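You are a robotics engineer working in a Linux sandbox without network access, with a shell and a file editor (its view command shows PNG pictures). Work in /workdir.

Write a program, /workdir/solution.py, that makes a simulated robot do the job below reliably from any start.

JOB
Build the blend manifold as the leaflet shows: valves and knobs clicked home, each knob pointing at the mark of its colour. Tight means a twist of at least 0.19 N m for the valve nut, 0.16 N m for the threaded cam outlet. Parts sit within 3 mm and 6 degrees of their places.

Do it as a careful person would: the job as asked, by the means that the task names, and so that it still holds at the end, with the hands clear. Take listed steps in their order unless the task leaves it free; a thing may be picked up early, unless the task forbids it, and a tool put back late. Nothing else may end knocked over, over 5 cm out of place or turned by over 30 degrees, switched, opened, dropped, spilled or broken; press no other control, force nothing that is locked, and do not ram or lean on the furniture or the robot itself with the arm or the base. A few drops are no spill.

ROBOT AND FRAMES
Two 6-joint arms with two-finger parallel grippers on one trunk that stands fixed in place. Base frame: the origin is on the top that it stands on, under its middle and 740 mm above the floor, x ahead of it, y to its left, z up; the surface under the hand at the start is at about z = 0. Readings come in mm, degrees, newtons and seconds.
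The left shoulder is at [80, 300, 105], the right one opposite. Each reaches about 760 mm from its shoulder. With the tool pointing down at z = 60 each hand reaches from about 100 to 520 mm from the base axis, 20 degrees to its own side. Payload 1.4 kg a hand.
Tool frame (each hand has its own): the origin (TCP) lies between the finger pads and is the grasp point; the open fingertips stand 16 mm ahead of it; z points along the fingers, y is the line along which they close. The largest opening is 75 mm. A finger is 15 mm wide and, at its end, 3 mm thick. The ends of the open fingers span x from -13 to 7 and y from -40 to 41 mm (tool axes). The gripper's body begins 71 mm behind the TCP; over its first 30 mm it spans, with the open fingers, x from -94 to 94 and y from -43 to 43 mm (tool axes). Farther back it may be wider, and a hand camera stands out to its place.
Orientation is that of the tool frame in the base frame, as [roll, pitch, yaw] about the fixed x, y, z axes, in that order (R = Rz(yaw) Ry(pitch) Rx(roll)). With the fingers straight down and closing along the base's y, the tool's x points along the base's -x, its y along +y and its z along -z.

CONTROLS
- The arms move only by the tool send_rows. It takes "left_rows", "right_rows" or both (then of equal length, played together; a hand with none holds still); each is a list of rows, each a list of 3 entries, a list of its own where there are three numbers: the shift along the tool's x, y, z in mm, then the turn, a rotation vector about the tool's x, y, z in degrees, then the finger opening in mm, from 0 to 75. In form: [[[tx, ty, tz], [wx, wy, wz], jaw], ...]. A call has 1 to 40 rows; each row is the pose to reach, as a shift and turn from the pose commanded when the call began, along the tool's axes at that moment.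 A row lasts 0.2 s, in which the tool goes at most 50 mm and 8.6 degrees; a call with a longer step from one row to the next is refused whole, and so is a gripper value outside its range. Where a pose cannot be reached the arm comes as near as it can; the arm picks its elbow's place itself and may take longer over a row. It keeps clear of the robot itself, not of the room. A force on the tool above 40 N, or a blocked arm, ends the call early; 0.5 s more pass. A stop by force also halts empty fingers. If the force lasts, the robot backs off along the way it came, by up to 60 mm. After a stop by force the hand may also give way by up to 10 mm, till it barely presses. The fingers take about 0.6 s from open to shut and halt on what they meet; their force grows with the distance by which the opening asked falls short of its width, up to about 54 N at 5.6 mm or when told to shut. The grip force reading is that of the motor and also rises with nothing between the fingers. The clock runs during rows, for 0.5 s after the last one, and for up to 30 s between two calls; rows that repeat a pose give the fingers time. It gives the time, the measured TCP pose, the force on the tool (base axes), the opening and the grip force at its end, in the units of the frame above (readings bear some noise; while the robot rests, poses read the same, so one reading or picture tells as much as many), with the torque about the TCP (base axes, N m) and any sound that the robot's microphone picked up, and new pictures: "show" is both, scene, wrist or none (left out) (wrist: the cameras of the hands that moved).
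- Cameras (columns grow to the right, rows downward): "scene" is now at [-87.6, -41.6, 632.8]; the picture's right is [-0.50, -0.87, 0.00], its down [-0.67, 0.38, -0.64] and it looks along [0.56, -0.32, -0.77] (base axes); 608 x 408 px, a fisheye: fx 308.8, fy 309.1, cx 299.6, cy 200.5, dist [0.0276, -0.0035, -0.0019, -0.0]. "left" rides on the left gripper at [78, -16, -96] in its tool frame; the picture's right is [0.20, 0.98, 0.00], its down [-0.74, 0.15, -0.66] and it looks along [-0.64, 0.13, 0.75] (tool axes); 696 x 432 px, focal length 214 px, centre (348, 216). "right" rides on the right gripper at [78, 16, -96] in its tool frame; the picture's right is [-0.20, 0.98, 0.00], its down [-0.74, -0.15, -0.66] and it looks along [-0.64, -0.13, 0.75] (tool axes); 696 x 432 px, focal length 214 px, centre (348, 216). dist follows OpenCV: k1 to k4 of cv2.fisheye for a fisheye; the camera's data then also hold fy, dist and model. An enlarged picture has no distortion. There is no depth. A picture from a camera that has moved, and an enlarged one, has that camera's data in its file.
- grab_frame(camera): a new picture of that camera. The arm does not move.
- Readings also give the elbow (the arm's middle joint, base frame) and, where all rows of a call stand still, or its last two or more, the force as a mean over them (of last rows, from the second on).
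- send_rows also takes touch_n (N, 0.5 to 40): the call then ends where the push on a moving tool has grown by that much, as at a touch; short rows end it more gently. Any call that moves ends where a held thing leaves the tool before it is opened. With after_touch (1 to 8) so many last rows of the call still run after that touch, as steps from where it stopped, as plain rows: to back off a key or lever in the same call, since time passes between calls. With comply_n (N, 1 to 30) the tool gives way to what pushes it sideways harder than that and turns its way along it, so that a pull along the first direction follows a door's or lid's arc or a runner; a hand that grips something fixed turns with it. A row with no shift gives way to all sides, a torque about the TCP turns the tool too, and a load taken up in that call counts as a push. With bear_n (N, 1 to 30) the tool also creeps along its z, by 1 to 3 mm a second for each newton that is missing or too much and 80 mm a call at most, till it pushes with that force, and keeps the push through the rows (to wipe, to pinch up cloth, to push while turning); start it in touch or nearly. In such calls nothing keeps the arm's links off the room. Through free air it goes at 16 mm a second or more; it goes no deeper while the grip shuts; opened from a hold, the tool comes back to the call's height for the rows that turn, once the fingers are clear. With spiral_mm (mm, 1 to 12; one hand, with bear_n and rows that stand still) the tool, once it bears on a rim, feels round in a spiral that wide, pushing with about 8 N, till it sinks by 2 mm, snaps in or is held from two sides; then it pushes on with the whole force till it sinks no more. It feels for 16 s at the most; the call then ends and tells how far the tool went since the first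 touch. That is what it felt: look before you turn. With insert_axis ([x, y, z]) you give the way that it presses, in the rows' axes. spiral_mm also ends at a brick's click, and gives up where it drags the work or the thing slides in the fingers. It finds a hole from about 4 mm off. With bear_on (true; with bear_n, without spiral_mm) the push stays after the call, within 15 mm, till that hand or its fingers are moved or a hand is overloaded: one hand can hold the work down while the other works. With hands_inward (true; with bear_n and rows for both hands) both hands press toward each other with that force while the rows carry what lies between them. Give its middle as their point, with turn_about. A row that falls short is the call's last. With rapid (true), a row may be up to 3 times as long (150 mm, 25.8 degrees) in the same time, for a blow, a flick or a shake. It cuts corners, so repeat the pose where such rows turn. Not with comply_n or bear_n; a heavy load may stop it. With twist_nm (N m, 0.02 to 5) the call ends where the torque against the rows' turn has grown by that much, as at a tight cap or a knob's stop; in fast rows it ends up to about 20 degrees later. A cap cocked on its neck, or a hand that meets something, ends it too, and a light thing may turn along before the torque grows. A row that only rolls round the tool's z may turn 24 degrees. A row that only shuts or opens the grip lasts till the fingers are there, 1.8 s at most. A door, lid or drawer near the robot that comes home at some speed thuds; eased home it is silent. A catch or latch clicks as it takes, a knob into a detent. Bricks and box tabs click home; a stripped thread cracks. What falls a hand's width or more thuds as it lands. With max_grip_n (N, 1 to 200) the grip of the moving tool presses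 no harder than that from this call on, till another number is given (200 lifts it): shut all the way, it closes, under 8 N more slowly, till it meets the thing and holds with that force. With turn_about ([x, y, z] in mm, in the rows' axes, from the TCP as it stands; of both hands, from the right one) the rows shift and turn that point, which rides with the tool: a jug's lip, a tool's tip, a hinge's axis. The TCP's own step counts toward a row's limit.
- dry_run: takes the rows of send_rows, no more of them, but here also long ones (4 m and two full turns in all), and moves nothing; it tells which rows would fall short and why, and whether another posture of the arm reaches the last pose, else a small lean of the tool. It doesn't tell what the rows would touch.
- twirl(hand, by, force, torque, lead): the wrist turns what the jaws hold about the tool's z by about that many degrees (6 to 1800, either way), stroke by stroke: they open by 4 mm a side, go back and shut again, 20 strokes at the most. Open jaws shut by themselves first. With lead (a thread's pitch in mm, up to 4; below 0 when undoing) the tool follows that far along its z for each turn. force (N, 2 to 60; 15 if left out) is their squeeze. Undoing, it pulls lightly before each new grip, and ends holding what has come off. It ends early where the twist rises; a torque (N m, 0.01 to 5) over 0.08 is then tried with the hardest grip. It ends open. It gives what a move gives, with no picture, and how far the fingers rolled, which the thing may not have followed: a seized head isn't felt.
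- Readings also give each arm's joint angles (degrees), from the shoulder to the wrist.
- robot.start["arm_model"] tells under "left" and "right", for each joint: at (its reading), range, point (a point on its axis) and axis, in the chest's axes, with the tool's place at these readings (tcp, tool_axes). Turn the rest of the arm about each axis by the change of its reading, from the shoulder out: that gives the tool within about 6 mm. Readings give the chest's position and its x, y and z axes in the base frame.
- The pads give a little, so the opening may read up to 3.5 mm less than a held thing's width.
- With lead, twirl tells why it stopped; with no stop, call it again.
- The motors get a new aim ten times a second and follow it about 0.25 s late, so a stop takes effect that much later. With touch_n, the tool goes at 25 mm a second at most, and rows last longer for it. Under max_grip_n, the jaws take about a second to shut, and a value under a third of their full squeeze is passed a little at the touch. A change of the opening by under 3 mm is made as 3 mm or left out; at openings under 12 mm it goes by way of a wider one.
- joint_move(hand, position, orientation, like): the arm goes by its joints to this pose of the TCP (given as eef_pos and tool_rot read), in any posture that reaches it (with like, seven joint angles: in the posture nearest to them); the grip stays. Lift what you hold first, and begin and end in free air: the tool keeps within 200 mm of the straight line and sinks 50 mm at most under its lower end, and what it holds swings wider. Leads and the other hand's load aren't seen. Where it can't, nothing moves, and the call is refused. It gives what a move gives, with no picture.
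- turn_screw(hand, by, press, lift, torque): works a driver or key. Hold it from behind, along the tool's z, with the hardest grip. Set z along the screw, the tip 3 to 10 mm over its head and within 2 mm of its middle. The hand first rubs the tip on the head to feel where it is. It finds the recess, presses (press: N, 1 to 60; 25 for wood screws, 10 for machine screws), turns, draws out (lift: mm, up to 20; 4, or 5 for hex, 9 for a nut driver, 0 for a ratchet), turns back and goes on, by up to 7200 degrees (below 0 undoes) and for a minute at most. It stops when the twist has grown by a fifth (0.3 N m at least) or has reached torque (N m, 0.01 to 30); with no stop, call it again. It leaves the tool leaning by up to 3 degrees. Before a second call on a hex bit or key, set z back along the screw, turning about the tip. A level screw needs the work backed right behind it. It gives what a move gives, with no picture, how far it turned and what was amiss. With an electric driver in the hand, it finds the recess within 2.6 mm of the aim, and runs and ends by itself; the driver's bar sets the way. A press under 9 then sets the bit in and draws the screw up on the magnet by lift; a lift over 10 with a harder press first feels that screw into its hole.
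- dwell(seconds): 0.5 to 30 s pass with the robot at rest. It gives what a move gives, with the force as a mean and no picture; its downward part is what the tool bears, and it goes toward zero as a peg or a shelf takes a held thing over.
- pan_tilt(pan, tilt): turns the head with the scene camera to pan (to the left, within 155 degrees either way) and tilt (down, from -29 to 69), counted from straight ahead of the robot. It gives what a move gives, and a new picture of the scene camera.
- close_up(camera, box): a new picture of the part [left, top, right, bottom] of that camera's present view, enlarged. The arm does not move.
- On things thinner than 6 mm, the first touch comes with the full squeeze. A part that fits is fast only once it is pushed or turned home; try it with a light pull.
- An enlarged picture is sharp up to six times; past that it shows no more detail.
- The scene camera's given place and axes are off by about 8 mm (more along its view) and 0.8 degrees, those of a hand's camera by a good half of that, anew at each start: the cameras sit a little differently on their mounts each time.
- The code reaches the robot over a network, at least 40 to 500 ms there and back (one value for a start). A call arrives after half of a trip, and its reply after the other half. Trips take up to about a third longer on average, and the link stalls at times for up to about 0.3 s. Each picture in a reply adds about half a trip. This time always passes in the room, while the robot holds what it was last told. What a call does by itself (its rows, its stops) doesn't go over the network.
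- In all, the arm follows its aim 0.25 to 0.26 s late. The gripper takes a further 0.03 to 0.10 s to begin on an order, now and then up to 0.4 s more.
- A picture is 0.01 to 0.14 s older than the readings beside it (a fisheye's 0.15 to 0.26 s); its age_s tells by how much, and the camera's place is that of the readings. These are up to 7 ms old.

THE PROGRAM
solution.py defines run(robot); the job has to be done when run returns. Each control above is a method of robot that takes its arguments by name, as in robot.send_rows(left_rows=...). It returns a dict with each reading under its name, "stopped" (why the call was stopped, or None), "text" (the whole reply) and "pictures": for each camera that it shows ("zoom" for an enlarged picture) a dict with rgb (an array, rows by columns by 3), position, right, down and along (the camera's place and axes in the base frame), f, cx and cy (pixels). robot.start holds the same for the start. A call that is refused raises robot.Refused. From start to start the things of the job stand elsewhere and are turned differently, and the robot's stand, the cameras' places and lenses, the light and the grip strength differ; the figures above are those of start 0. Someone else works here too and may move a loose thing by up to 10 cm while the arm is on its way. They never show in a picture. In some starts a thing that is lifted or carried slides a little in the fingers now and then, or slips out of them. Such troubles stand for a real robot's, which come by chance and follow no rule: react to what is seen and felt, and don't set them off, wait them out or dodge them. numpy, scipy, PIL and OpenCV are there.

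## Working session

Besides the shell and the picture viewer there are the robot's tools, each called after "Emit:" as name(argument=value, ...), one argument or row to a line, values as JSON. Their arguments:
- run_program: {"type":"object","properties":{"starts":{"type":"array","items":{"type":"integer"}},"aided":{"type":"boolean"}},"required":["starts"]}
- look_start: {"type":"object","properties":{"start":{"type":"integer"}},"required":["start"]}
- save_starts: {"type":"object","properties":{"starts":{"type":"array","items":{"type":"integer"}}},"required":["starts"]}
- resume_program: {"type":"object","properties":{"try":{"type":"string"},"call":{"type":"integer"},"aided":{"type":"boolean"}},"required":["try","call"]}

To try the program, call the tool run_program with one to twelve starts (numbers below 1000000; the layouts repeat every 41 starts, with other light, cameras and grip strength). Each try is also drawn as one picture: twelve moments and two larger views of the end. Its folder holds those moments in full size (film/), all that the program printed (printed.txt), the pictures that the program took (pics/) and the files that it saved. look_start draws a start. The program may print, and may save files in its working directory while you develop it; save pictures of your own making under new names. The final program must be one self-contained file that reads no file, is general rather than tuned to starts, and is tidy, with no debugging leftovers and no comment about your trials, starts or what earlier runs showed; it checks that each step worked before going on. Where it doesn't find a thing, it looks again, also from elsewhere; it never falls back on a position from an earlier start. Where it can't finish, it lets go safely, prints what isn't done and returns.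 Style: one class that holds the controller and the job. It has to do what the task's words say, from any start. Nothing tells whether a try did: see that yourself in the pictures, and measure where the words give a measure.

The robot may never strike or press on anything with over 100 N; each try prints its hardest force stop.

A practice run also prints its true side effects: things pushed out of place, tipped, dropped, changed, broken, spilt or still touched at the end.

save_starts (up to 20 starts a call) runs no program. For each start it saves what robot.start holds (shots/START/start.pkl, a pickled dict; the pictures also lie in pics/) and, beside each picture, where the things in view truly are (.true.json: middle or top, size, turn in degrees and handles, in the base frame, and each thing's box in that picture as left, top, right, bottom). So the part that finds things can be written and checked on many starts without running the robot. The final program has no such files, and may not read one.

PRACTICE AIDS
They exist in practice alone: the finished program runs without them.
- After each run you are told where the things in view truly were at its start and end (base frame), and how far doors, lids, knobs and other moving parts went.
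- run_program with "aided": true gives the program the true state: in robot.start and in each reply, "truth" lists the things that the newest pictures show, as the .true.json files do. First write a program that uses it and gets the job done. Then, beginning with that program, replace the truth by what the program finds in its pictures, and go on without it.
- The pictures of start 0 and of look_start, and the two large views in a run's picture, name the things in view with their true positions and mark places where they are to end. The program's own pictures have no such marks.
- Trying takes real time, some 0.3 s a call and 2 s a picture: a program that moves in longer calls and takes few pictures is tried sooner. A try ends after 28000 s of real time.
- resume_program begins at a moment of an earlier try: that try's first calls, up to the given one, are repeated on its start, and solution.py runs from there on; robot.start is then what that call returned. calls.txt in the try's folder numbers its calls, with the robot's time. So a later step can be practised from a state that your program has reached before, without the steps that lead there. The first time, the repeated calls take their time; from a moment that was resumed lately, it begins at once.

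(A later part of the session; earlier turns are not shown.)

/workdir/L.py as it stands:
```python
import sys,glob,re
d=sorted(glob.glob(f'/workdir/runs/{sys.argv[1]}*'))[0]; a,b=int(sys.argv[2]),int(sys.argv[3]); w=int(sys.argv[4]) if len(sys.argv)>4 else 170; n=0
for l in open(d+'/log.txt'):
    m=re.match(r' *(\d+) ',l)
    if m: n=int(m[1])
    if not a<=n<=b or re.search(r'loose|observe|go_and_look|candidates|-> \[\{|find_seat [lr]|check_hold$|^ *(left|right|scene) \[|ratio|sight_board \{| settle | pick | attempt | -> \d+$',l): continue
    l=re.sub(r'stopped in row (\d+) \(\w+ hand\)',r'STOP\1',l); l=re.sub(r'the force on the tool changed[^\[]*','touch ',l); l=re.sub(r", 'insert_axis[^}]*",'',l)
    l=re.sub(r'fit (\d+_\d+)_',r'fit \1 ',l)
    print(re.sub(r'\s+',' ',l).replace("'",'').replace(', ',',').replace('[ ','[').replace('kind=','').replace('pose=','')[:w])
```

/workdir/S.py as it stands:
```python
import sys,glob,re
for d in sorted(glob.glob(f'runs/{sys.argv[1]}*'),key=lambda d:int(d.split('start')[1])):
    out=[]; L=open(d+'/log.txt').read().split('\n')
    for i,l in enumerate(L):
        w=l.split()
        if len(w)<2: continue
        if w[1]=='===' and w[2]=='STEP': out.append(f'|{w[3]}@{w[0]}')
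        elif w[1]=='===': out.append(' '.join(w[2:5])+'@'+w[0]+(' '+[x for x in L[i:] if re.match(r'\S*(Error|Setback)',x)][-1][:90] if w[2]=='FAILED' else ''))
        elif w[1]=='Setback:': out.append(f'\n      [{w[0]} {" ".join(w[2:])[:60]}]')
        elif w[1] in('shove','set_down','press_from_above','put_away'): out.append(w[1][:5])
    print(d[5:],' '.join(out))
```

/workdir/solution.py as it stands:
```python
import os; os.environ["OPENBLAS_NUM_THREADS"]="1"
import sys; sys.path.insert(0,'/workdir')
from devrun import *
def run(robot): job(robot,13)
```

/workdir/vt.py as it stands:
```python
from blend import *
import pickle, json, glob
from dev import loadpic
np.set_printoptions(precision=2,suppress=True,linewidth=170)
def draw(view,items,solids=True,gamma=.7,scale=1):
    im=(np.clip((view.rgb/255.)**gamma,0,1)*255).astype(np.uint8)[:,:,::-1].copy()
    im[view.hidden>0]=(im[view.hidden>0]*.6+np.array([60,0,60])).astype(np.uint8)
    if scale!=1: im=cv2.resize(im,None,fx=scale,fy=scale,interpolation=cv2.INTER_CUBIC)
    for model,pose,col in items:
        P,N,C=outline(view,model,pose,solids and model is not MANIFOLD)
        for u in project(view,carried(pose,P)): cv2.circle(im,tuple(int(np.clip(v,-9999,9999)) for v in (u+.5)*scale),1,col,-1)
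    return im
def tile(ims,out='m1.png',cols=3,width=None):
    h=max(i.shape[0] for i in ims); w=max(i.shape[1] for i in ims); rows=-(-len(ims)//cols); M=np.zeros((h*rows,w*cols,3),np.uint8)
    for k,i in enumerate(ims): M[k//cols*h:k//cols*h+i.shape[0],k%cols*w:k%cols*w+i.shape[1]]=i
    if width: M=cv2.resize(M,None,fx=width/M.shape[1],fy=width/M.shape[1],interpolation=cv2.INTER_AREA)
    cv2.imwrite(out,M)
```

```bash
cd /workdir; cp stub_job.txt solution.py; sed -n 95,336p p1.py
```

```text
def piece(colour, points, facing=0.2):
    """The convex hull of these points, in one colour.

    As a print, it shows where the sine of the camera's elevation passes facing; below zero, it faces down.
    """
    return Record(colour=colour, points=np.array(points, float), facing=facing)


def lathe(colour, *profile, centre=(0, 0), count=32):
    """A convex solid of revolution from (radius, z) pairs."""
    return piece(colour, np.vstack([circle(radius, z, centre, count) for radius, z in profile]))


def prism(colour, corners, zs):
    return piece(colour, [(x, y, z) for x, y in corners for z in zs])


def block(colour, xs, ys, zs):
    return prism(colour, [(x, y) for x in xs for y in ys], zs)


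def shape(solids, prints=()):
    """Solids, and prints: flat pieces that show on them."""
    return Record(solids=list(solids), prints=list(prints), points=np.vstack([solid.points for solid in solids]))


def skin(solids, spacing):
    """Points spread over the edges of these solids."""
    points = []
    for solid in solids:
        for triangle in solid.points[ConvexHull(solid.points).simplices]:
            for start, end in zip(triangle, np.roll(triangle, 1, 0)):
                points.append(np.linspace(start, end, int(distance(start, end) / spacing) + 2))
    points = np.vstack(points)
    return points[np.unique(np.round(points / spacing), axis=0, return_index=True)[1]]


def knob_shape(colour):
    return shape([lathe(colour, (16, -9.5), (16, 7.8), (14.5, 9.5)),
                  prism(colour, [(24.7, 0), (11.6, 7.4), (11.6, -7.4)], (-9.5, 9.5))],
                 [block("any", (2, 21), (-1.3, 1.3), (9.8,)), piece("any", circle(4.2, -9.5), -0.2)])


COLOURS = ("blue", "yellow", "green")
LATITUDES = np.radians(np.arange(-84, 85, 12))
PARTS = {
    "ball": shape([lathe("white", *zip(8 * np.cos(LATITUDES), 8 * np.sin(LATITUDES)))]),
    "valve": shape([lathe("white", (8.7, -22.5), (9.9, -21.3), (9.9, -8.5)),
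                    lathe("white", (14, -8.5), (14, -4.7)),
                    lathe("white", (8.7, -4.7), (8.7, 9.5), (7.7, 10.5)),
                    lathe("brass", (3.9, 10.5), (3.9, 21.5), (3, 22.5))],
                   [piece("brass", circle(3.9, 21.5))]),
    "nut": shape([lathe("black", (21.1, -9), (21.1, 8), (20.3, 9))],
                 [piece("any", circle(9.6, 9)), piece("black", circle(16, -9), -0.2),
                  piece("any", circle(9.6, 6), -0.65)]),
    "outlet": shape([lathe("black", (8.3, -25), (9.8, -23.6), (9.8, -12.6)),
                     lathe("black", (15.2, -12.6), (15.2, -2)),
                     lathe("black", (11.8, -2), (11.8, 6.3)),
                     lathe("black", (9.5, 6.3), (9.5, 16.2)),
                     lathe("black", (11.8, 16.2), (11.8, 22.8), (10.5, 25))],
                    [piece("any", circle(7, 25)), piece("any", circle(7, -25), -0.2)]),
    **{colour: knob_shape(colour) for colour in COLOURS},
}

# How a part rests on a level top (the tilt of its axis, the height of its middle, and perhaps a spin about its axis):
# as found, as set down, after a fall, and as let go so that it topples back toward upright.
RESTS = {"ball": ((0, 8),), "valve": ((90, 14), (0, 22.5), (110, 11.5), (72, 16)), "outlet": ((96, 14), (0, 25)),
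         "nut": ((0, 9),), **dict.fromkeys(COLOURS, ((0, 9.5),))}
STAGING_RESTS = {"valve": ((0, 22.5), (72, 16))}
TUMBLED = {"nut": ((180, 9), (90, 21)), "outlet": ((180, 25),),
           **dict.fromkeys(COLOURS, ((180, 9.5), *((90, 16, spin) for spin in (52, 105, 155))))}
TIPPED = {"nut": ((180, 9), (100, 22), (42, 21)),
          **dict.fromkeys(COLOURS, ((180, 9.5), (105, 18, 180), *((42, 18, spin) for spin in (-130, -55, 55, 130))))}
COLOUR_OF = {kind: model.solids[0].colour for kind, model in PARTS.items()}

# The manifold's frame lies on the table; x points away from the marks, y toward the blue bore.
PLATE_TOP, BLOCK_TOP, BOSS_TOP = 10.0, 46.0, 61.5
BORES = (112.5, 37.5, -37.5)
OUTLET_HOLE = -110.2
BLOCK_SPAN = ((-45.1, 45.1), (-142.9, 152.3))
BLOCK_FACE = [block("grey", *BLOCK_SPAN, (BLOCK_TOP,))]
BOSSES = [lathe("grey", (15.5, BLOCK_TOP), (15.5, BOSS_TOP), centre=(0, y)) for y in BORES]
BARBS = [block("black", (45, 78), (y - 7, y + 7), (18, 34)) for y in BORES]
MARKS = [prism(colour, [(-24.5, y), (-42.9, y + 15.4), (-42.9, y - 15.4)], (BLOCK_TOP,))
         for colour, y in zip(COLOURS, BORES)]
BORE_MOUTHS = [piece("hole", circle(10.37, BOSS_TOP - 1.7, (0, y)), 0.7) for y in BORES]
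MOUTHS = BORE_MOUTHS + [piece("hole", circle(10.26, BLOCK_TOP, (0, OUTLET_HOLE)), 0.7)]
MANIFOLD = shape([block("white", (-56, 56), (-168, 178), (0, PLATE_TOP)),
                  block("grey", *BLOCK_SPAN, (PLATE_TOP, BLOCK_TOP)), *BOSSES, *BARBS], BLOCK_FACE + MARKS + MOUTHS)
# Where each part goes, in the leaflet's order: its kind and its place along the manifold.
STEPS = ([(kind, y) for kind in ("ball", "valve", "nut") for y in BORES]
         + list(zip(COLOURS, BORES)) + [("outlet", OUTLET_HOLE)])
# Heights of a part's middle on the manifold: clear of all, just over the rim, set on its seat, and home.
HEIGHTS = {kind: Record(look=clear + 25, clear=clear, near=near, set_on=set_on, home=home,
                        low=set_on if kind == "ball" else home)
           for kind, (clear, near, set_on, home) in {
               "ball": (78, 78, 69.5, 34), "valve": (91, 91, 81.5, 70), "nut": (108, 81, 66, 60),
               "outlet": (78, 78, 64, 59), **dict.fromkeys(COLOURS, (109, 108, 90, 90))}.items()}
CLICKING, THREADED = ("valve", *COLOURS), ("nut", "outlet")
PITCH, THREAD, OVERRUN = 2.0, 1080, 500
PLACE_TOLERANCE, TURN_TOLERANCE = 3, 6

BOARD_TOP = 8.8
SOCKETS = [((x, pitch * n), outer, inner, top)
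           for x, pitch, outer, inner, top in ((28.2, 56, 13.7, 10.6, 17), (-29.9, 48, 8.7, 5.4, 14.2))
           for n in (-1, 0, 1)]
BOARD = shape([block("grey", (-52, 52), (-78, 78), (0, BOARD_TOP))]
              + [lathe("grey", (outer, BOARD_TOP), (outer, top), centre=centre) for centre, outer, _, top in SOCKETS],
              [block("grey", (-51.6, 51.6), (-77.5, 77.5), (BOARD_TOP,))]
              + [lathe("any", (radius, top), centre=centre) for centre, *radii, top in SOCKETS for radius in radii])
ANCHORS = {"manifold": MANIFOLD, "board": BOARD}
# The leaflet's frame lies under the middle of its front edge; x points to its back.
LEAFLET_SIDE = ((0, 4), (150, 263), (158, 263), (193, 0), (0, 0))
LEAFLET = shape([piece("white", [(x, y, z) for x, z in LEAFLET_SIDE for y in (-210, 210)])],
                [block("wood", (-45, 0), (-230, 230), (0,))])
LEAFLET_FACE = shape([piece("white", LEAFLET.points[:4])])
WALL = block("wall", (400, 700), (-1500, 1500), (0, 800))

# ---------------------------------------------------------------- the robot

SIDES = {"left": -1, "right": 1}
SHOULDERS = {"left": (60, 300, 105), "right": (60, -300, 105)}
JOINT_RANGE = np.array([[-148, 173], [-88, 118], [2, 175], [-88, 88], [20, 160], [-118, 118]], float)
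LINKS = np.array([[0, 0, 0], [20, 0, 0], [0, 0, 264], [-60, 0, 245], [0, 0, 73.9], [0, 0, 0], [44.1, 0, 166.3]])
LINK_MASS = (1.3, 1.0, 0.45, 0.4, 0.55)
# Degrees by which each joint sags unread for a N m, its play, and degrees by which its motor yields to a N m.
SAG = np.array([0, 0.045, 0.04, 0.37, 0.15, 0])
PLAY = np.array([0, 0, 0, 0.11, 0.18, 0])
YIELD = np.array([0.25, 0.25, 0.25, 2.3, 3.5, 5])
TUCKED = np.array([0, -10, 95, 80, 90, 0.0])
PARKED = np.array([-140, 35, 45, 80, 90, 0.0])
INMOST_SWING = 45  # any farther in, a tucked hand comes near the mast
DOWNWARD = np.diag([-1.0, 1, -1, 1])

# A finger's sections in the tool frame: z, the x of its slanted side, and its thickness.
FINGER = ((16, -5.5, 2), (0, -18, 4.5), (-22, -38, 10), (-39, -59, 17), (-52, -90, 24), (-69, -94, 24))
PALM = [block("black", (-94, 7), (-43, 43), (-88, -69)), block("black", (0, 7), (-30, 30), (-69, -61)),
        block("black", (-92, -70), (-15, 15), (-108, -88)),
        lathe("black", (30, -145), (30, -88), centre=(-44, 0), count=8)]
LINK_SOLIDS = (
    [lathe("black", (40, -105), (44, -40), (44, 30), count=8)],
    [block("white", (-33, 33), (-36, 36), (-33, 297))],
    [block("black", (-92, 36), (-42, 42), (-36, 70)), block("white", (-92, -28), (-32, 32), (70, 275))],
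    [block("black", (-45, 45), (-35, 35), (-30, 105))],
    [block("black", (-60, 45), (-33, 33), (-33, 33))])
STAND = [lathe("black", (54, 0), (54, 46)), lathe("black", (36, 46), (36, 100)),
         piece("black", np.vstack([circle(25, 100, (-15, 0)), circle(25, 480, (-135, 0))]))]
FOOT_PLATES = [block("black", (22, 98), (y - 101, y + 101), (0, 5)) for y in (-300, 300)]


def fingers(jaw):
    return [piece("black", [(x, side * (jaw / 2 + y), z) for z, slant, thickness in sections
                            for x in (slant, 6.5) for y in (0, thickness)])
            for sections in zip(FINGER, FINGER[1:]) for side in (-1, 1)]


def camera_solids(side):
    middle = 16 * side
    return [piece("black", [(x, middle + y, z) for x, z in ((80, -127), (100, -108), (85, -91), (64, -108))
                            for y in (-17, 17)]),
            block("black", (-17, 80), (-8, 8) + np.array(middle / 2), (-131, -112))]


@lru_cache(maxsize=None)
def hand_points(side, jaw):
    """Points on the gripper in the tool frame, and the room that each of them should keep."""
    points = np.vstack([skin(fingers(jaw)[:2], 5), skin(fingers(jaw)[2:], 14), skin(PALM + camera_solids(side), 22)])
    return points, np.clip((16 - points[:, 2]) / 10, 0, 9)


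FOREARM_POINTS = {2: skin([block("white", (-92, -28), (-32, 32), (150, 275))], 45),
                  3: skin(LINK_SOLIDS[3], 45), 4: skin(LINK_SOLIDS[4], 45)}
PART_POINTS = {kind: skin(model.solids, 8) for kind, model in PARTS.items()}


def link_frames(hand, joints):
    """Poses of the six links and of the tool, for one set of joint angles or a stack of them."""
    angles = np.moveaxis(np.asarray(joints, float), -1, 0)
    side = hand.side
    turns = (turned("z", side * angles[0]), *turned("y", angles[1:4]),
             turned("x", side * (angles[4] - 90)), turned("z", side * angles[5]), np.eye(4))
    pose, frames = hand.base, []
    for link, turn in zip(LINKS, turns):
        pose = pose @ shifted(turn, link)
        frames.append(pose)
    return frames


def tool_pose(hand, joints):
    return link_frames(hand, joints)[-1]


def joints_for(hand, poses):
    """Joint angles for one tool pose or a stack of them; NaN where the arm is too short."""
    poses = inverse(hand.base) @ poses
    side, axes = hand.side, poses[..., :3, :3]
    wrist = poses[..., :3, 3] - axes @ LINKS[6]
    swing = np.arctan2(wrist[..., 1], wrist[..., 0])
    cos, sin = np.cos(swing)[..., None], np.sin(swing)[..., None]
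    ahead = cos * axes[..., 0, :] + sin * axes[..., 1, :]
    across = cos * axes[..., 1, :] - sin * axes[..., 0, :]
    pitch = np.arctan2(ahead[..., 2], axes[..., 2, 2]) % (2 * np.pi)
    x = np.hypot(wrist[..., 0], wrist[..., 1]) - LINKS[1, 0] - LINKS[4, 2] * np.sin(pitch)
    z = wrist[..., 2] - LINKS[4, 2] * np.cos(pitch)
    upper, fore = LINKS[2, 2], np.linalg.norm(LINKS[3])
    with np.errstate(invalid="ignore"):
        bend = np.arccos((x * x + z * z - upper ** 2 - fore ** 2) / (2 * upper * fore))
    shoulder = np.arctan2(x, z) - np.arctan2(fore * np.sin(bend), upper + fore * np.cos(bend))
    elbow = bend + np.arctan2(-LINKS[3, 0], LINKS[3, 2])
    return np.degrees(np.stack([side * swing, shoulder, elbow, pitch - shoulder - elbow,
                                np.pi / 2 - side * np.arcsin(np.clip(across[..., 2], -1, 1)),
                                side * np.arctan2(across[..., 0], across[..., 1])], -1))


def joint_room(joints):
    """Degrees left to the nearest joint stop; a nearly straight elbow counts as one."""
    room = np.minimum(joints - JOINT_RANGE[:, 0], JOINT_RANGE[:, 1] - joints).min(-1)
    return np.nan_to_num(np.minimum(room, (joints[..., 2] - 22) / 2), nan=-99)


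def weight_torque(hand, joints):
    """Torque of the arm's own weight about each joint, in N m."""
    frames = link_frames(hand, np.nan_to_num(joints))
    origins = [pose[..., :3, 3] for pose in frames]
    forward = frames[5][..., :3, 2]
    centres = [(origins[n] + origins[n + 1]) / 2 for n in (1, 2, 3)] + [origins[4] + n * forward for n in (20, 75)]
    torque = np.zeros(np.shape(joints))
    for joint in range(1, 5):
        axis = frames[joint][..., :3, 1] if joint < 4 else hand.side * frames[joint][..., :3, 0]
        lever = sum(mass * (centre - origins[joint]) for mass, centre in list(zip(LINK_MASS, centres))[joint - 1:])
        torque[..., joint] = 9.81e-3 * np.cross(axis, -lever)[..., 2]
    return torque


def joint_path(hand, stations, pace=(38, 7.5)):
    """Joint angles that lead through the stations; the tool goes and turns by no more than pace in a step."""
    path = []
    for start, end in zip(stations, stations[1:]):
        poses = tool_pose(hand, np.linspace(start, end, 9))
        steps = np.linalg.norm(offset(inverse(poses[:-1]) @ poses[1:]).reshape(-1, 2, 3), axis=2)
        path.append(np.linspace(start, end, int(8 * (steps / pace).max()) + 2)[1:])
    return np.vstack(path)
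```

Emit:
run_program(
  starts=[30,34,36,71,75,77],
)

```text
start 30: the program ran to its end; ended at 565 s after 337 calls; force stops 0; side effects: none; picture: runs/076_start30/film.png
truly, at the start (base frame, mm): check ball middle [386.0, 53.0, 17.0], turned -147.0 degrees; check ball middle [500.0, -116.0, 8.0], turned 115.0 degrees; metering valve middle [296.0, 112.0, 16.0], turned 131.0 degrees; valve nut middle [468.0, -281.0, 9.0], turned -90.0 degrees; blue knob middle [291.0, -650.0, 10.0], turned -167.0 degrees; metering valve middle [243.0, 45.0, 12.0], turned -135.0 degrees; valve nut middle [436.0, -711.0, 9.0], turned 125.0 degrees; metering valve middle [248.0, -60.0, 12.0], turned 117.0 degrees; valve nut middle [466.0, -364.0, 9.0], turned -88.0 degrees; threaded cam outlet middle [407.0, 199.0, 14.0], turned 146.0 degrees; leaflet middle [608.0, -312.0, 133.0], turned -89.0 degrees; manifold parts board middle [353.0, 30.0, 9.0], turned -86.0 degrees
truly, at the end (base frame, mm): check ball middle [500.0, -116.0, 8.0], turned 115.0 degrees; check ball middle [349.0, -143.0, 34.0], turned -24.0 degrees; metering valve middle [296.0, 112.0, 16.0], turned 132.0 degrees; valve nut middle [468.0, -281.0, 9.0], turned -90.0 degrees; blue knob middle [291.0, -650.0, 10.0], turned -167.0 degrees; metering valve middle [243.0, 45.0, 12.0], turned -135.0 degrees; valve nut middle [436.0, -711.0, 9.0], turned 125.0 degrees; yellow knob middle [158.0, -416.0, 10.0], turned -19.0 degrees; metering valve middle [248.0, -60.0, 12.0], turned 117.0 degrees; valve nut middle [466.0, -364.0, 9.0], turned -88.0 degrees; green knob middle [246.0, -468.0, 10.0], turned -172.0 degrees; threaded cam outlet middle [407.0, 199.0, 14.0], turned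 146.0 degrees; manifold parts board middle [353.0, 30.0, 9.0], turned -86.0 degrees; leaflet middle [608.0, -312.0, 133.0], turned -89.0 degrees

start 34: the program ran to its end; ended at 2093 s after 933 calls; force stops 0; side effects: none; picture: runs/076_start34/film.png
truly, at the start (base frame, mm): check ball middle [372.0, -50.0, 8.0], turned 144.0 degrees; metering valve middle [295.0, 206.0, 14.0], turned 134.0 degrees; blue knob middle [303.0, -681.0, 10.0], turned -32.0 degrees; metering valve middle [383.0, 134.0, 14.0], turned -39.0 degrees; valve nut middle [425.0, -215.0, 9.0], turned 73.0 degrees; yellow knob middle [272.0, -426.0, 10.0], turned 148.0 degrees; metering valve middle [276.0, 39.0, 23.0], turned -138.0 degrees; valve nut middle [80.0, -562.0, 9.0], turned 132.0 degrees; green knob middle [242.0, -544.0, 10.0], turned 155.0 degrees; threaded cam outlet middle [389.0, 34.0, 14.0], turned 59.0 degrees; leaflet middle [584.0, -129.0, 133.0], turned -91.0 degrees; manifold parts board middle [280.0, 95.0, 9.0], turned -90.0 degrees
truly, at the end (base frame, mm): metering valve middle [300.0, -242.0, 70.0], turned 128.0 degrees; valve nut middle [300.0, -92.0, 60.0], turned 23.0 degrees; blue knob middle [296.0, -92.0, 90.0], turned -91.0 degrees; valve nut middle [300.0, -167.0, 60.0], turned 170.0 degrees; yellow knob middle [295.0, -167.0, 90.0], turned -90.0 degrees; metering valve middle [300.0, -167.0, 70.0], turned 157.0 degrees; valve nut middle [300.0, -242.0, 60.0], turned -25.0 degrees; green knob middle [295.0, -242.0, 90.0], turned -90.0 degrees; threaded cam outlet middle [300.0, -315.0, 59.0], turned 134.0 degrees

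start 36: the program ran to its end; ended at 2979 s after 1367 calls; force stops 0; side effects: none; picture: runs/076_start36/film.png
truly, at the start (base frame, mm): metering valve middle [137.0, 236.0, 14.0], turned -30.0 degrees; valve nut middle [344.0, -199.0, 9.0], turned -122.0 degrees; blue knob middle [131.0, -538.0, 10.0], turned -72.0 degrees; metering valve middle [92.0, 143.0, 12.0], turned 47.0 degrees; valve nut middle [327.0, -367.0, 9.0], turned 1.0 degrees; metering valve middle [211.0, 25.0, 24.0], turned 115.0 degrees; valve nut middle [27.0, -601.0, 9.0], turned 99.0 degrees; green knob middle [224.0, -485.0, 10.0], turned -12.0 degrees; threaded cam outlet middle [433.0, 137.0, 14.0], turned -32.0 degrees; leaflet middle [491.0, -151.0, 133.0], turned -90.0 degrees; manifold parts board middle [180.0, 145.0, 9.0], turned -90.0 degrees
truly, at the end (base frame, mm): valve nut middle [200.0, -117.0, 60.0], turned 35.0 degrees; blue knob middle [195.0, -42.0, 90.0], turned -90.0 degrees; valve nut middle [200.0, -42.0, 60.0], turned -173.0 degrees; yellow knob middle [195.0, -117.0, 90.0], turned -90.0 degrees; valve nut middle [200.0, -192.0, 60.0], turned -55.0 degrees; green knob middle [196.0, -192.0, 90.0], turned -90.0 degrees; threaded cam outlet middle [200.0, -265.0, 59.0], turned 2.0 degrees

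start 71: the program ran to its end; ended at 1854 s after 961 calls; force stops 0; side effects: none; picture: runs/076_start71/film.png
truly, at the start (base frame, mm): check ball middle [386.0, 53.0, 17.0], turned -147.0 degrees; check ball middle [500.0, -116.0, 8.0], turned 115.0 degrees; metering valve middle [296.0, 112.0, 16.0], turned 131.0 degrees; valve nut middle [468.0, -281.0, 9.0], turned -90.0 degrees; blue knob middle [291.0, -650.0, 10.0], turned -167.0 degrees; metering valve middle [243.0, 45.0, 12.0], turned -135.0 degrees; valve nut middle [436.0, -711.0, 9.0], turned 125.0 degrees; metering valve middle [248.0, -60.0, 12.0], turned 117.0 degrees; valve nut middle [466.0, -364.0, 9.0], turned -88.0 degrees; threaded cam outlet middle [407.0, 199.0, 14.0], turned 146.0 degrees; leaflet middle [608.0, -312.0, 133.0], turned -89.0 degrees; manifold parts board middle [353.0, 30.0, 9.0], turned -86.0 degrees
truly, at the end (base frame, mm): metering valve middle [350.0, -292.0, 70.0], turned -139.0 degrees; valve nut middle [350.0, -217.0, 60.0], turned -53.0 degrees; blue knob middle [345.0, -142.0, 90.0], turned -90.0 degrees; metering valve middle [350.0, -217.0, 70.0], turned 114.0 degrees; valve nut middle [350.0, -292.0, 60.0], turned -169.0 degrees; yellow knob middle [345.0, -217.0, 90.0], turned -90.0 degrees; metering valve middle [350.0, -142.0, 70.0], turned -68.0 degrees; valve nut middle [350.0, -142.0, 60.0], turned 35.0 degrees; green knob middle [345.0, -292.0, 90.0], turned -90.0 degrees; threaded cam outlet middle [350.0, -365.0, 59.0], turned 143.0 degrees

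start 75: the program ran to its end; ended at 1515 s after 819 calls; force stops 0; side effects: none; picture: runs/076_start75/film.png
truly, at the start (base frame, mm): check ball middle [212.0, 98.0, 8.0], turned 168.0 degrees; check ball middle [372.0, -50.0, 8.0], turned 144.0 degrees; metering valve middle [295.0, 206.0, 14.0], turned 134.0 degrees; valve nut middle [172.0, -433.0, 9.0], turned 166.0 degrees; blue knob middle [303.0, -681.0, 10.0], turned -32.0 degrees; metering valve middle [383.0, 134.0, 14.0], turned -39.0 degrees; valve nut middle [425.0, -215.0, 9.0], turned 73.0 degrees; yellow knob middle [272.0, -426.0, 10.0], turned 148.0 degrees; metering valve middle [276.0, 39.0, 23.0], turned -138.0 degrees; valve nut middle [80.0, -562.0, 9.0], turned 132.0 degrees; green knob middle [242.0, -544.0, 10.0], turned 155.0 degrees; threaded cam outlet middle [389.0, 34.0, 14.0], turned 59.0 degrees; leaflet middle [584.0, -129.0, 133.0], turned -91.0 degrees; manifold parts board middle [280.0, 95.0, 9.0], turned -90.0 degrees
truly, at the end (base frame, mm): metering valve middle [300.0, -242.0, 70.0], turned 169.0 degrees; valve nut middle [300.0, -92.0, 60.0], turned 19.0 degrees; blue knob middle [296.0, -92.0, 90.0], turned -91.0 degrees; metering valve middle [300.0, -92.0, 70.0], turned 171.0 degrees; valve nut middle [300.0, -167.0, 60.0], turned 168.0 degrees; yellow knob middle [295.0, -167.0, 90.0], turned -90.0 degrees; metering valve middle [300.0, -167.0, 70.0], turned 155.0 degrees; valve nut middle [300.0, -242.0, 60.0], turned -9.0 degrees; green knob middle [295.0, -242.0, 90.0], turned -90.0 degrees; threaded cam outlet middle [300.0, -315.0, 59.0], turned 135.0 degrees

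start 77: the program ran to its end; ended at 2447 s after 1260 calls; force stops 0; side effects: none; picture: runs/076_start77/film.png
truly, at the start (base frame, mm): check ball middle [247.0, 213.0, 8.0], turned -135.0 degrees; check ball middle [111.0, 64.0, 8.0], turned -123.0 degrees; metering valve middle [137.0, 236.0, 14.0], turned -30.0 degrees; valve nut middle [344.0, -199.0, 9.0], turned -122.0 degrees; blue knob middle [131.0, -538.0, 10.0], turned -72.0 degrees; metering valve middle [92.0, 143.0, 12.0], turned 47.0 degrees; valve nut middle [327.0, -367.0, 9.0], turned 1.0 degrees; metering valve middle [211.0, 25.0, 24.0], turned 115.0 degrees; valve nut middle [27.0, -601.0, 9.0], turned 99.0 degrees; green knob middle [224.0, -485.0, 10.0], turned -12.0 degrees; threaded cam outlet middle [433.0, 137.0, 14.0], turned -32.0 degrees; leaflet middle [491.0, -151.0, 133.0], turned -90.0 degrees; manifold parts board middle [180.0, 145.0, 9.0], turned -90.0 degrees
truly, at the end (base frame, mm): valve nut middle [200.0, -117.0, 60.0], turned -3.0 degrees; blue knob middle [195.0, -42.0, 90.0], turned -90.0 degrees; valve nut middle [200.0, -192.0, 60.0], turned 137.0 degrees; yellow knob middle [195.0, -117.0, 90.0], turned -90.0 degrees; valve nut middle [200.0, -42.0, 60.0], turned -13.0 degrees; green knob middle [195.0, -192.0, 90.0], turned -90.0 degrees; threaded cam outlet middle [200.0, -265.0, 59.0], turned 15.0 degrees
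```

```bash
cd /workdir; python S.py 076 2>&1 | cut -c1-220 | head -50; cat L.sh; grep -n "=== STEP 2" runs/076_start30/log.txt
```

```text
076_start30 |0@93 |1@117 |2@161 
      [187 the ball is no longer where it was.] 
      [214 the ball is no longer where it was.] 
      [224 the ball is no longer where it was.] 
      [251 the ball is no longer where it was.] 
      [264 the ball is no longer where it was.] 
      [291 the ball is no longer where it was.] 
      [308 the ball is no longer where it was.] 
      [335 the ball is no longer where it was.] FAILED Traceback (most@337 blend.Setback: a step has failed again and again
076_start34 |0@93 |1@117 |2@138 |3@160 set_d |4@208 set_d |5@262 set_d |6@316 |7@416 |8@510 |9@651 |10@684 |11@713 
      [724 the green slipped in the fingers.] set_d set_d |12@811 set_d DONE real 1572@931
076_start36 |0@92 |1@115 |2@140 |3@169 set_d |4@220 set_d 
      [231 the valve slipped in the fingers.] set_d |5@306 
      [381 the valve is no longer where it was.] 
      [464 the valve is no longer where it was.] 
      [509 the valve is no longer where it was.] set_d set_d |6@605 |7@698 |8@788 
      [868 no nut is to be seen.] |9@1073 |10@1100 |11@1128 |12@1154 set_d DONE real 2118@1365
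076_start71 |0@93 |1@116 |2@142 
      [168 the ball is no longer where it was.] 
      [219 the ball is no longer where it was.] 
      [229 the ball is no longer where it was.] 
      [281 the ball is no longer where it was.] |3@308 set_d |4@352 set_d |5@403 set_d |6@447 |7@540 |8@657 |9@749 |10@776 |11@806 |12@835 set_d DONE real 1454@959
076_start75 |0@92 |1@117 |2@141 |3@172 set_d |4@221 set_d |5@271 set_d |6@326 |7@419 |8@511 |9@605 |10@638 |11@665 |12@693 set_d DONE real 1224@817
076_start77 |0@93 |1@116 |2@143 |3@168 set_d |4@215 set_d |5@265 
      [317 the valve is no longer where it was.] 
      [425 no valve is to be seen.] 
      [531 the valve is no longer where it was.] set_d |6@644 |7@762 
      [851 the nut is not screwed home.] |8@871 |9@962 |10@989 |11@1014 |12@1043 set_d DONE real 1763@1258
python /workdir/L.py "$@"
330: 161  === STEP 2 ('ball', -37.5) t 268.8 real 195
```

```bash
cd /workdir; sh L.sh 076_start30 161 230 170 | head -90
```

```text
 161 -> {ball [346.2 -217.7 34. ] t0 h-180} 
 161 === STEP 2 (ball,-37.5) t 268.8 real 195 
 161 bring ball -37.50 None 
 161 survey 
 162 . r 11 [236.4 -161.4 205.3] t15 r-0 F [0.3,-0.1,-1.0] Tz 0.04 w 34.1 
 163 . r 23 [-79.7 -491.3 204.7] t15 r0 F [1.3,-0.3,-1.6] Tz 0.02 w 34.1 
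 164 . r 9 [-289.3 -587.1 183.3] t20 r-0 F [3.0,2.9,-3.0] Tz 0.01 w 34.1 
 179 . r 20 [202.3 -481.1 204. ] t15 r-0 F [1.1,-0.8,-0.4] Tz -0.03 w 34.1 
 180 . r 22 [318.2 -224.1 215.6] t15 r-89 F [0.1,-1.2,0.8] Tz -0.02 w 34.1 
 181 . r 7 [453. -135.2 150.3] t16 r-94 F [-3.7,-1.9,-1.9] Tz -0.04 w 34.1 
 182 plan {ball [497.2 -117.7 8. ] t0 h0} -37.50 
 182 -> {hand=right hold=[0. 0. 13.] t180 h0 stage=None cost=5.03} 
 182 inspect {ball [497.2 -117.7 8. ] t0 h0} right 
 183 . r 3 [477.6 -94.2 111.9] t28 r-96 F [2.0,0.6,1.1] Tz -0.04 w 34.1 
 185 fit 0185_55 ball match_part s1.00 n 22 [495.7 -116. 8.1] t0 h-1 d [-0.1 -0.1 0.1] [-0. 0. -1.] 
 185 -> {ball [495.7 -116. 8.1] t0 h0} 
 185 plan {ball [495.7 -116. 8.1] t0 h0} -37.50 
 185 -> {hand=right hold=[0. 0. 13.] t180 h0 stage=None cost=4.13} 
 186 . r 18 [491. -113.8 54.9] t24 r22 F [1.6,1.0,1.3] Tz -0.01 w 25.0 
 186 last_look {ball [495.7 -116. 8.1] t0 h0} right [{valve [296.4 109. 13.8] t97 h-62} {valve [242.4 42.4 11.3] t110 h-135} {nut [432.7 -710.2 9.1] t0 h0} {blue [289. -6
 187 fit 0187_56 ball last_look s0.09 n 4 [511.1 -125. 12.6] t0 h-0 d [0.5 0.2 0.4] [0. -0. -0.] 
 187 SETBACK the ball is no longer where it was 
 187 Setback: the ball is no longer where it was. 
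 187 recover 
 188 . r 3 [491. -113.8 54.9] t24 r22 F [1.4,0.3,0.2] Tz 0.04 w 25.0 
 189 . r 4 [491.5 -113.5 85.8] t24 r22 F [1.6,0.9,1.3] Tz 0.05 w 25.0 
 189 examine ball -37.50 
 190 . r 10 [382. -341.1 122.1] t17 r28 F [2.6,-1.6,1.1] Tz 0.01 w 25.0 
 191 fit 0191_57 man find_seat s0.80 n 140 [346.5 -255.2 0.1] t0 h0 d [0.2 -0. 0.1] [0.2 0.3 0. ] 
 192 bring ball -37.50 None 
 192 survey 
 193 . r 6 [273.7 -374.1 209.2] t15 r0 F [1.5,-0.6,1.0] Tz -0.05 w 25.0 
 194 . r 25 [-288.2 -587.5 179.5] t20 r0 F [3.1,1.8,-1.4] Tz -0.06 w 25.0 
 208 plan {ball [495.7 -116. 8.1] t0 h0} -37.50 
 208 -> {hand=right hold=[0. 0. 13.] t180 h0 stage=None cost=5.30} 
 208 inspect {ball [495.7 -116. 8.1] t0 h0} right 
 209 . r 20 [201.1 -478.6 203.6] t15 r0 F [-1.1,0.1,-0.4] Tz 0.02 w 25.0 
 210 . r 31 [457.7 -85.4 53.7] t8 r-78 F [-3.0,-2.7,-0.9] Tz -0.01 w 25.0 
 211 fit 0211_58 other sight_board s0.78 n 104 [349.8 29. -1.2] t0 h4 d [-2.2 -5.5 -1.2] [0. 0.3 -0.2] 
 212 fit 0212_59 ball match_part s1.00 n 21 [496.5 -116.3 7.9] t0 h1 d [-0.1 -0. -0.1] [-0. 0. 1.1] 
 212 -> {ball [496.5 -116.3 7.9] t0 h0} 
 212 plan {ball [496.5 -116.3 7.9] t0 h0} -37.50 
 212 -> {hand=right hold=[0. 0. 16.] t180 h0 stage=None cost=7.62} 
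 213 . r 19 [486.8 -114. 53.1] t35 r37 F [1.2,0.6,-0.9] Tz 0.04 w 34.1 
 213 last_look {ball [496.5 -116.3 7.9] t0 h0} right [{valve [296.4 109. 13.8] t97 h-62} {valve [242.4 42.5 11.2] t110 h-135} {outlet [405.2 196.2 14.1] t98 h55} {nut [43
 214 fit 0214_60 ball last_look s0.23 n 10 [501. -135.9 13.4] t0 h-0 d [-0.9 -0. -1.5] [0. 0. -0.] 
 214 SETBACK the ball is no longer where it was 
 214 Setback: the ball is no longer where it was. 
 214 recover 
 215 . r 3 [486.8 -114. 53.1] t35 r37 F [0.5,1.3,-0.2] Tz -0.01 w 34.1 
 216 . r 4 [488.5 -114.9 86. ] t36 r37 F [-0.3,-0.5,-1.4] Tz -0.02 w 34.1 
 216 examine ball -37.50 
 217 . r 11 [392.1 -314.8 104.7] t29 r28 F [2.2,-1.8,-0.1] Tz -0.01 w 34.1 
 218 fit 0218_61 man find_seat s0.90 n 175 [346.5 -254.9 0.3] t0 h0 d [0.2 0.3 0.3] [-0.2 0.2 -0.1] 
 219 bring ball -37.50 None 
 219 plan {ball [496.5 -116.3 7.9] t0 h0} -37.50 
 219 -> {hand=right hold=[0. 0. 16.] t180 h0 stage=None cost=9.61} 
 219 inspect {ball [496.5 -116.3 7.9] t0 h0} right 
 220 . r 10 [455. -179.1 67. ] t34 r104 F [-1.6,0.6,0.0] Tz 0.02 w 34.1 
 222 fit 0222_62 ball match_part s0.93 n 25 [496.1 -116.6 7.9] t0 h2 d [-0.1 0.1 -0.1] [0. -0. 2.] 
 222 -> {ball [496.1 -116.6 7.9] t0 h0} 
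 222 plan {ball [496.1 -116.6 7.9] t0 h0} -37.50 
 222 -> {hand=right hold=[0. 0. 16.] t180 h0 stage=None cost=9.37} 
 223 . r 17 [486.5 -109.6 56.3] t36 r55 F [2.6,1.6,0.6] Tz 0.01 w 25.0 
 223 last_look {ball [496.1 -116.6 7.9] t0 h0} right [{valve [296.4 109. 13.8] t97 h-62} {outlet [405.2 196.2 14.1] t98 h55} {nut [432.2 -709.9 9.3] t0 h0} {blue [288.5 -
 224 fit 0224_63 ball last_look s0.09 n 4 [506.3 -128.4 15.7] t0 h-0 d [0.5 0. 0.5] [0. -0. -0.] 
 224 SETBACK the ball is no longer where it was 
 224 Setback: the ball is no longer where it was. 
 224 recover 
 225 . r 3 [486.5 -109.6 56.3] t36 r55 F [0.6,1.2,0.3] Tz -0.01 w 25.0 
 226 . r 4 [486.6 -110.5 89. ] t36 r55 F [-0.4,-0.5,-2.2] Tz 0.0 w 25.0 
 226 examine ball -37.50 
 227 . r 13 [395.6 -260.8 119. ] t18 r-26 F [2.9,1.3,0.4] Tz -0.04 w 25.0 
 228 fit 0228_64 man find_seat s0.86 n 191 [346.6 -255.7 -0.2] t0 h0 d [0.3 -0.5 -0.2] [0.2 0.4 -0.1] 
 229 bring ball -37.50 None 
 229 survey 
 230 . r 7 [275. -229.2 205.4] t16 r-0 F [0.6,-0.2,1.0] Tz -0.01 w 25.0 
```

```bash
cd /workdir; cat show.py; python show.py 076_start30 3 0185_55 0187_56 0212_59 0214_60 0222_62 0224_63
```

```text
import sys,glob,cv2
from vt import tile
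d=sorted(glob.glob(f'runs/{sys.argv[1]}*'))[0]; cols=int(sys.argv[2]); F=[]
for p in sys.argv[3:]: F+=sorted(glob.glob(f'{d}/fits/{p}*'),key=lambda f:[int(x) for x in f.split('/')[-1].split('_')[:2]]) or sorted(glob.glob(f'{d}/pics/{p}*.png'))
print([f.split('/')[-1] for f in F])
tile([(lambda i:cv2.resize(i,(int(i.shape[1]*432/i.shape[0]),432)))(cv2.imread(f)) for f in F],cols=cols,width=min(2000,cols*600))
['0185_55_ball.jpg', '0187_56_ball.jpg', '0212_59_ball.jpg', '0214_60_ball.jpg', '0222_62_ball.jpg', '0224_63_ball.jpg']
```

View /workdir/m1.png

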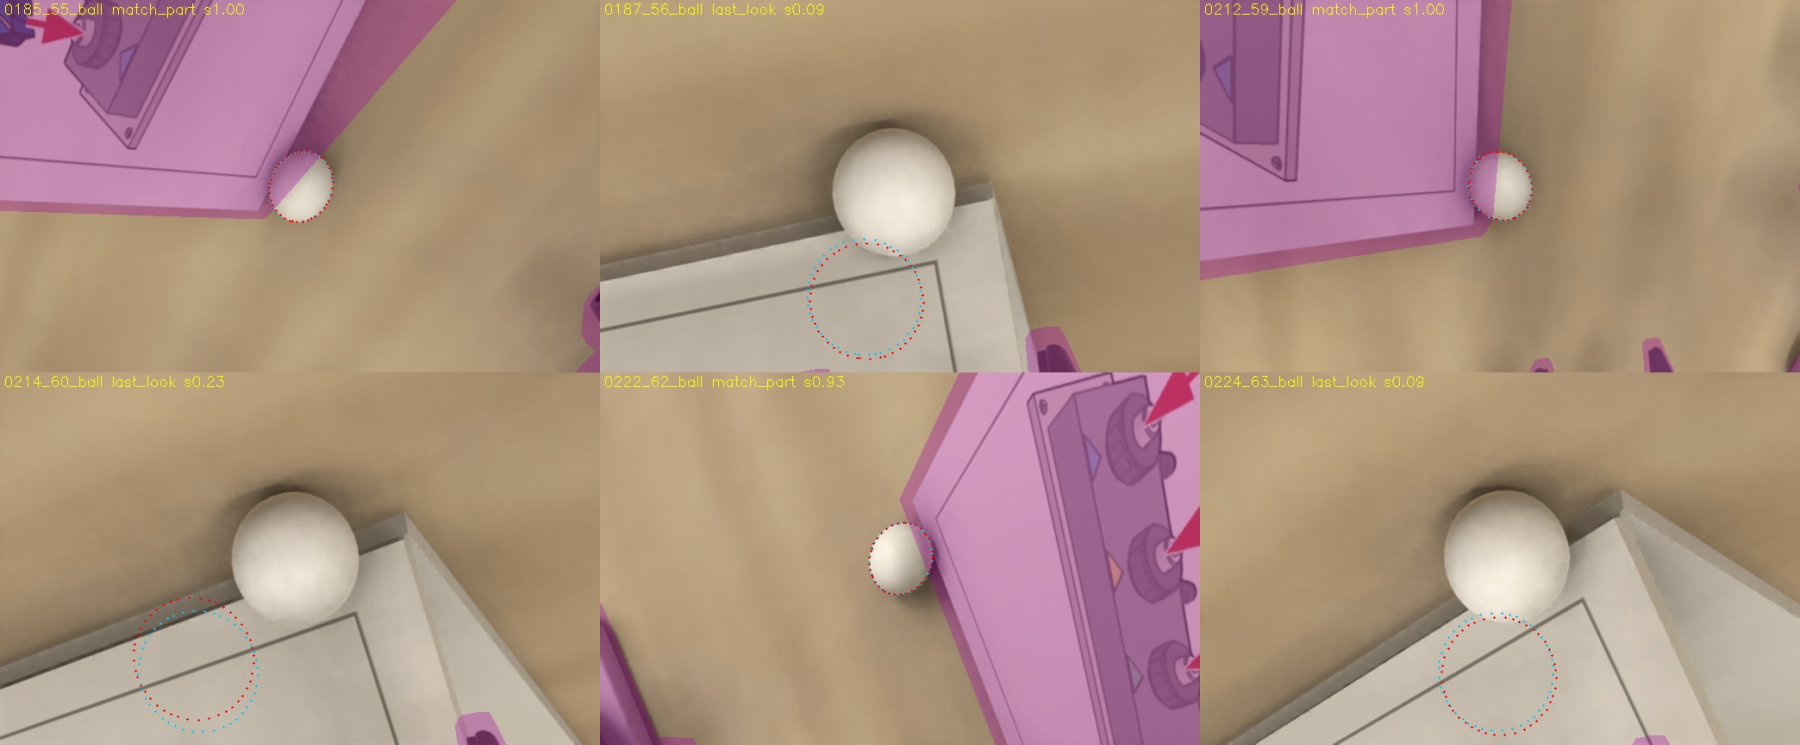

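```bash
cd /workdir; sh L.sh 076_start36 306 610 150 | grep -vE "^ *[0-9]+ \. " | cut -c1-150 | head -70
```

```text
 306 fit 0306_102 other examine s0.96 n 114 [0.4 38.1 71.4] t1 h178 d [0.4 0.6 1.4] [1.1 -0.9 -1.5] 
 306 fit 0306_103 other examine s0.07 n 8 [-0.3 37.2 80.2] t1 h180 d [-0.3 -0.3 -1.3] [-1. 0.9 -0.1] 
 306 -> {valve [199.7 -119.8 71.4] t1 h178} 
 306 === STEP 5 (valve,-37.5) t 629.3 real 436 
 306 bring valve -37.50 None 
 306 plan {valve [208. 22.5 16. ] t63 h-54} -37.50 
 306 -> {hand=right hold=[-7.1 -0. 15.1] t120 h-0 stage=[330. 0. 16.] t72 h-90 cost=12.53} 
 306 inspect {valve [208. 22.5 16. ] t63 h-54} right 
 308 fit 0308_104 other sight_board s0.87 n 191 [181. 141.4 1.2] t1 h-1 d [2. -5.1 1.2] [-0.1 1. 0.2] 
 309 survey 
 342 fit 0342_105 other sight_board s0.85 n 506 [182.3 140.8 -0. ] t0 h-1 d [-1.5 0.3 -0. ] [0. 0. -0.] 
 349 plan {valve [215. 26.5 13.9] t90 h115} -37.50 
 349 -> {hand=left hold=[-7.1 -0. 15.1] t120 h-0 stage=[300. 40. 16.] t72 h45 cost=14.96} 
 349 inspect {valve [215. 26.5 13.9] t90 h115} left 
 356 survey 
 376 plan {valve [208.5 23. 15.9] t64 h107} -37.50 
 376 -> {hand=left hold=[-3.5 -0. 15.2] t140 h-0 stage=[290. 50. 22.5] t0 h0 cost=7.36} 
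 376 inspect {valve [208.5 23. 15.9] t64 h107} left 
 378 fit 0378_106 other sight_board s0.64 n 285 [181.7 142.6 -1.3] t0 h-1 d [2.2 -1.9 -1.3] [0.2 0.4 0. ] 
 379 fit 0379_107 valve match_part s0.64 n 37 [208.6 23.4 16.1] t69 h107 d [1.3 -0.1 0.1] [-2.1 -3.4 -0.1] 
 379 -> {valve [208.6 23.4 16.1] t69 h107} 
 379 plan {valve [208.6 23.4 16.1] t69 h107} -37.50 
 379 -> {hand=left hold=[-3.5 -0. 15.2] t140 h-0 stage=[290. 50. 22.5] t0 h0 cost=7.59} 
 380 last_look {valve [208.6 23.4 16.1] t69 h107} left [{blue [133.1 -536.1 9.5] t0 h-163} {yellow [182.8 -362.8 9.3] t0 h-152} {green [223.3 -480.4 9
 381 fit 0381_108 valve last_look s0.00 n 0 [205.2 14.1 18.4] t69 h107 d [0. 0. 0.] [0. 0. -0.] 
 381 SETBACK the valve is no longer where it was 
 381 Setback: the valve is no longer where it was. 
 381 recover 
 383 examine valve -37.50 
 389 fit 0389_109 man find_seat s0.73 n 204 [198.9 -157.5 0.5] t0 h-1 d [-0. 0.4 0.5] [0.2 0.1 0. ] 
 390 bring valve -37.50 None 
 390 survey 
 406 plan {valve [208.6 23.4 16.1] t69 h107} -37.50 
 406 -> {hand=left hold=[-2.6 -0. 15.5] t150 h-0 stage=[290. 60. 22.5] t0 h0 cost=11.30} 
 406 inspect {valve [208.6 23.4 16.1] t69 h107} left 
 409 fit 0409_110 other sight_board s0.90 n 554 [181.8 141.1 0.1] t0 h-1 d [-0.4 1.1 0.1] [0.3 0.3 -0.1] 
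 410 survey 
 430 fit 0430_111 other sight_board s0.96 n 499 [182.2 141.5 -0.2] t0 h-1 d [2.6 -1.7 -0.2] [0.3 0.1 -0. ] 
 448 fit 0448_112 other sight_board s0.93 n 300 [182. 141.4 0.3] t0 h-1 d [3.1 1.3 0.3] [0.1 0.4 0. ] 
 456 plan {valve [208.9 24.7 15.8] t74 h119} -37.50 
 456 -> {hand=left hold=[-3.5 -0. 15.2] t140 h-0 stage=[290. 50. 22.5] t0 h0 cost=11.45} 
 456 inspect {valve [208.9 24.7 15.8] t74 h119} left 
 461 fit 0461_113 other sight_board s0.47 n 275 [183.4 137.2 2.1] t1 h-1 d [0.2 -6.9 2.1] [1. -0.5 -0.4] 
 462 fit 0462_114 valve match_part s0.73 n 44 [209.9 24.6 14.5] t86 h114 d [-1.5 -0. 0.5] [5.8 -4.1 0.6] 
 462 fit 0462_115 valve match_part s0.33 n 18 [209.9 26. 11.5] t111 h119 d [0. -0. -0.] [1.2 0.6 1.2] 
 462 fit 0462_116 valve match_part s0.63 n 42 [210.7 24.6 16.4] t74 h115 d [0.1 -0.3 0.4] [4.4 2.1 -0.6] 
 462 -> {valve [209.9 24.6 14.5] t86 h114} 
 462 plan {valve [209.9 24.6 14.5] t86 h114} -37.50 
 462 -> {hand=left hold=[-3.5 -0. 17.2] t140 h-0 stage=[300. 30. 22.5] t0 h0 cost=13.58} 
 463 last_look {valve [209.9 24.6 14.5] t86 h114} left [{blue [132.9 -536. 9.6] t0 h-163} {green [223.2 -480.4 9.6] t0 h-104} {nut [324.7 -370.3 9.8] 
 464 fit 0464_117 valve last_look s0.00 n 0 [206.5 9.8 27.5] t86 h114 d [0. 0. 0.] [0. 0. 0.] 
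 464 SETBACK the valve is no longer where it was 
 464 Setback: the valve is no longer where it was. 
 464 recover 
 466 examine valve -37.50 
 472 fit 0472_118 man find_seat s0.84 n 239 [199.3 -156.9 0.1] t0 h-0 d [0.4 1. 0.1] [0.2 0.2 0.1] 
 473 bring valve -37.50 None 
 473 plan {valve [209.9 24.6 14.5] t86 h114} -37.50 
 473 -> {hand=right hold=[5.3 -0. 13.9] t100 h-180 stage=[400. -490. 16.] t72 h-135 cost=14.20} 
 473 inspect {valve [209.9 24.6 14.5] t86 h114} right 
 475 fit 0475_119 other sight_board s0.66 n 322 [183.1 141.5 -0.9] t0 h-1 d [-0.7 -1.7 -0.9] [0.1 0.2 -0.2] 
 476 fit 0476_120 valve match_part s0.41 n 23 [209.3 25.4 11.8] t108 h120 d [0.2 0. 0.3] [-0.2 -2.4 -1.5] 
 476 fit 0476_121 valve match_part s0.55 n 38 [210.7 24.5 16.4] t73 h114 d [2.2 0.1 0.4] [-8.9 0.6 -0.3] 
 476 -> {valve [210.7 24.5 16.4] t73 h114} 
 476 plan {valve [210.7 24.5 16.4] t73 h114} -37.50 
 476 -> {hand=left hold=[-3.5 -0. 15.2] t140 h-0 stage=[300. 30. 22.5] t0 h0 cost=12.42} 
 476 inspect {valve [210.7 24.5 16.4] t73 h114} left 
 482 fit 0482_122 other sight_board s0.93 n 498 [182. 141.1 0.1] t0 h-1 d [0.6 1.5 0.1] [0.2 0.2 0.2] 
 483 survey 
 504 plan {valve [209.6 22.2 15.9] t69 h110} -37.50 
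```

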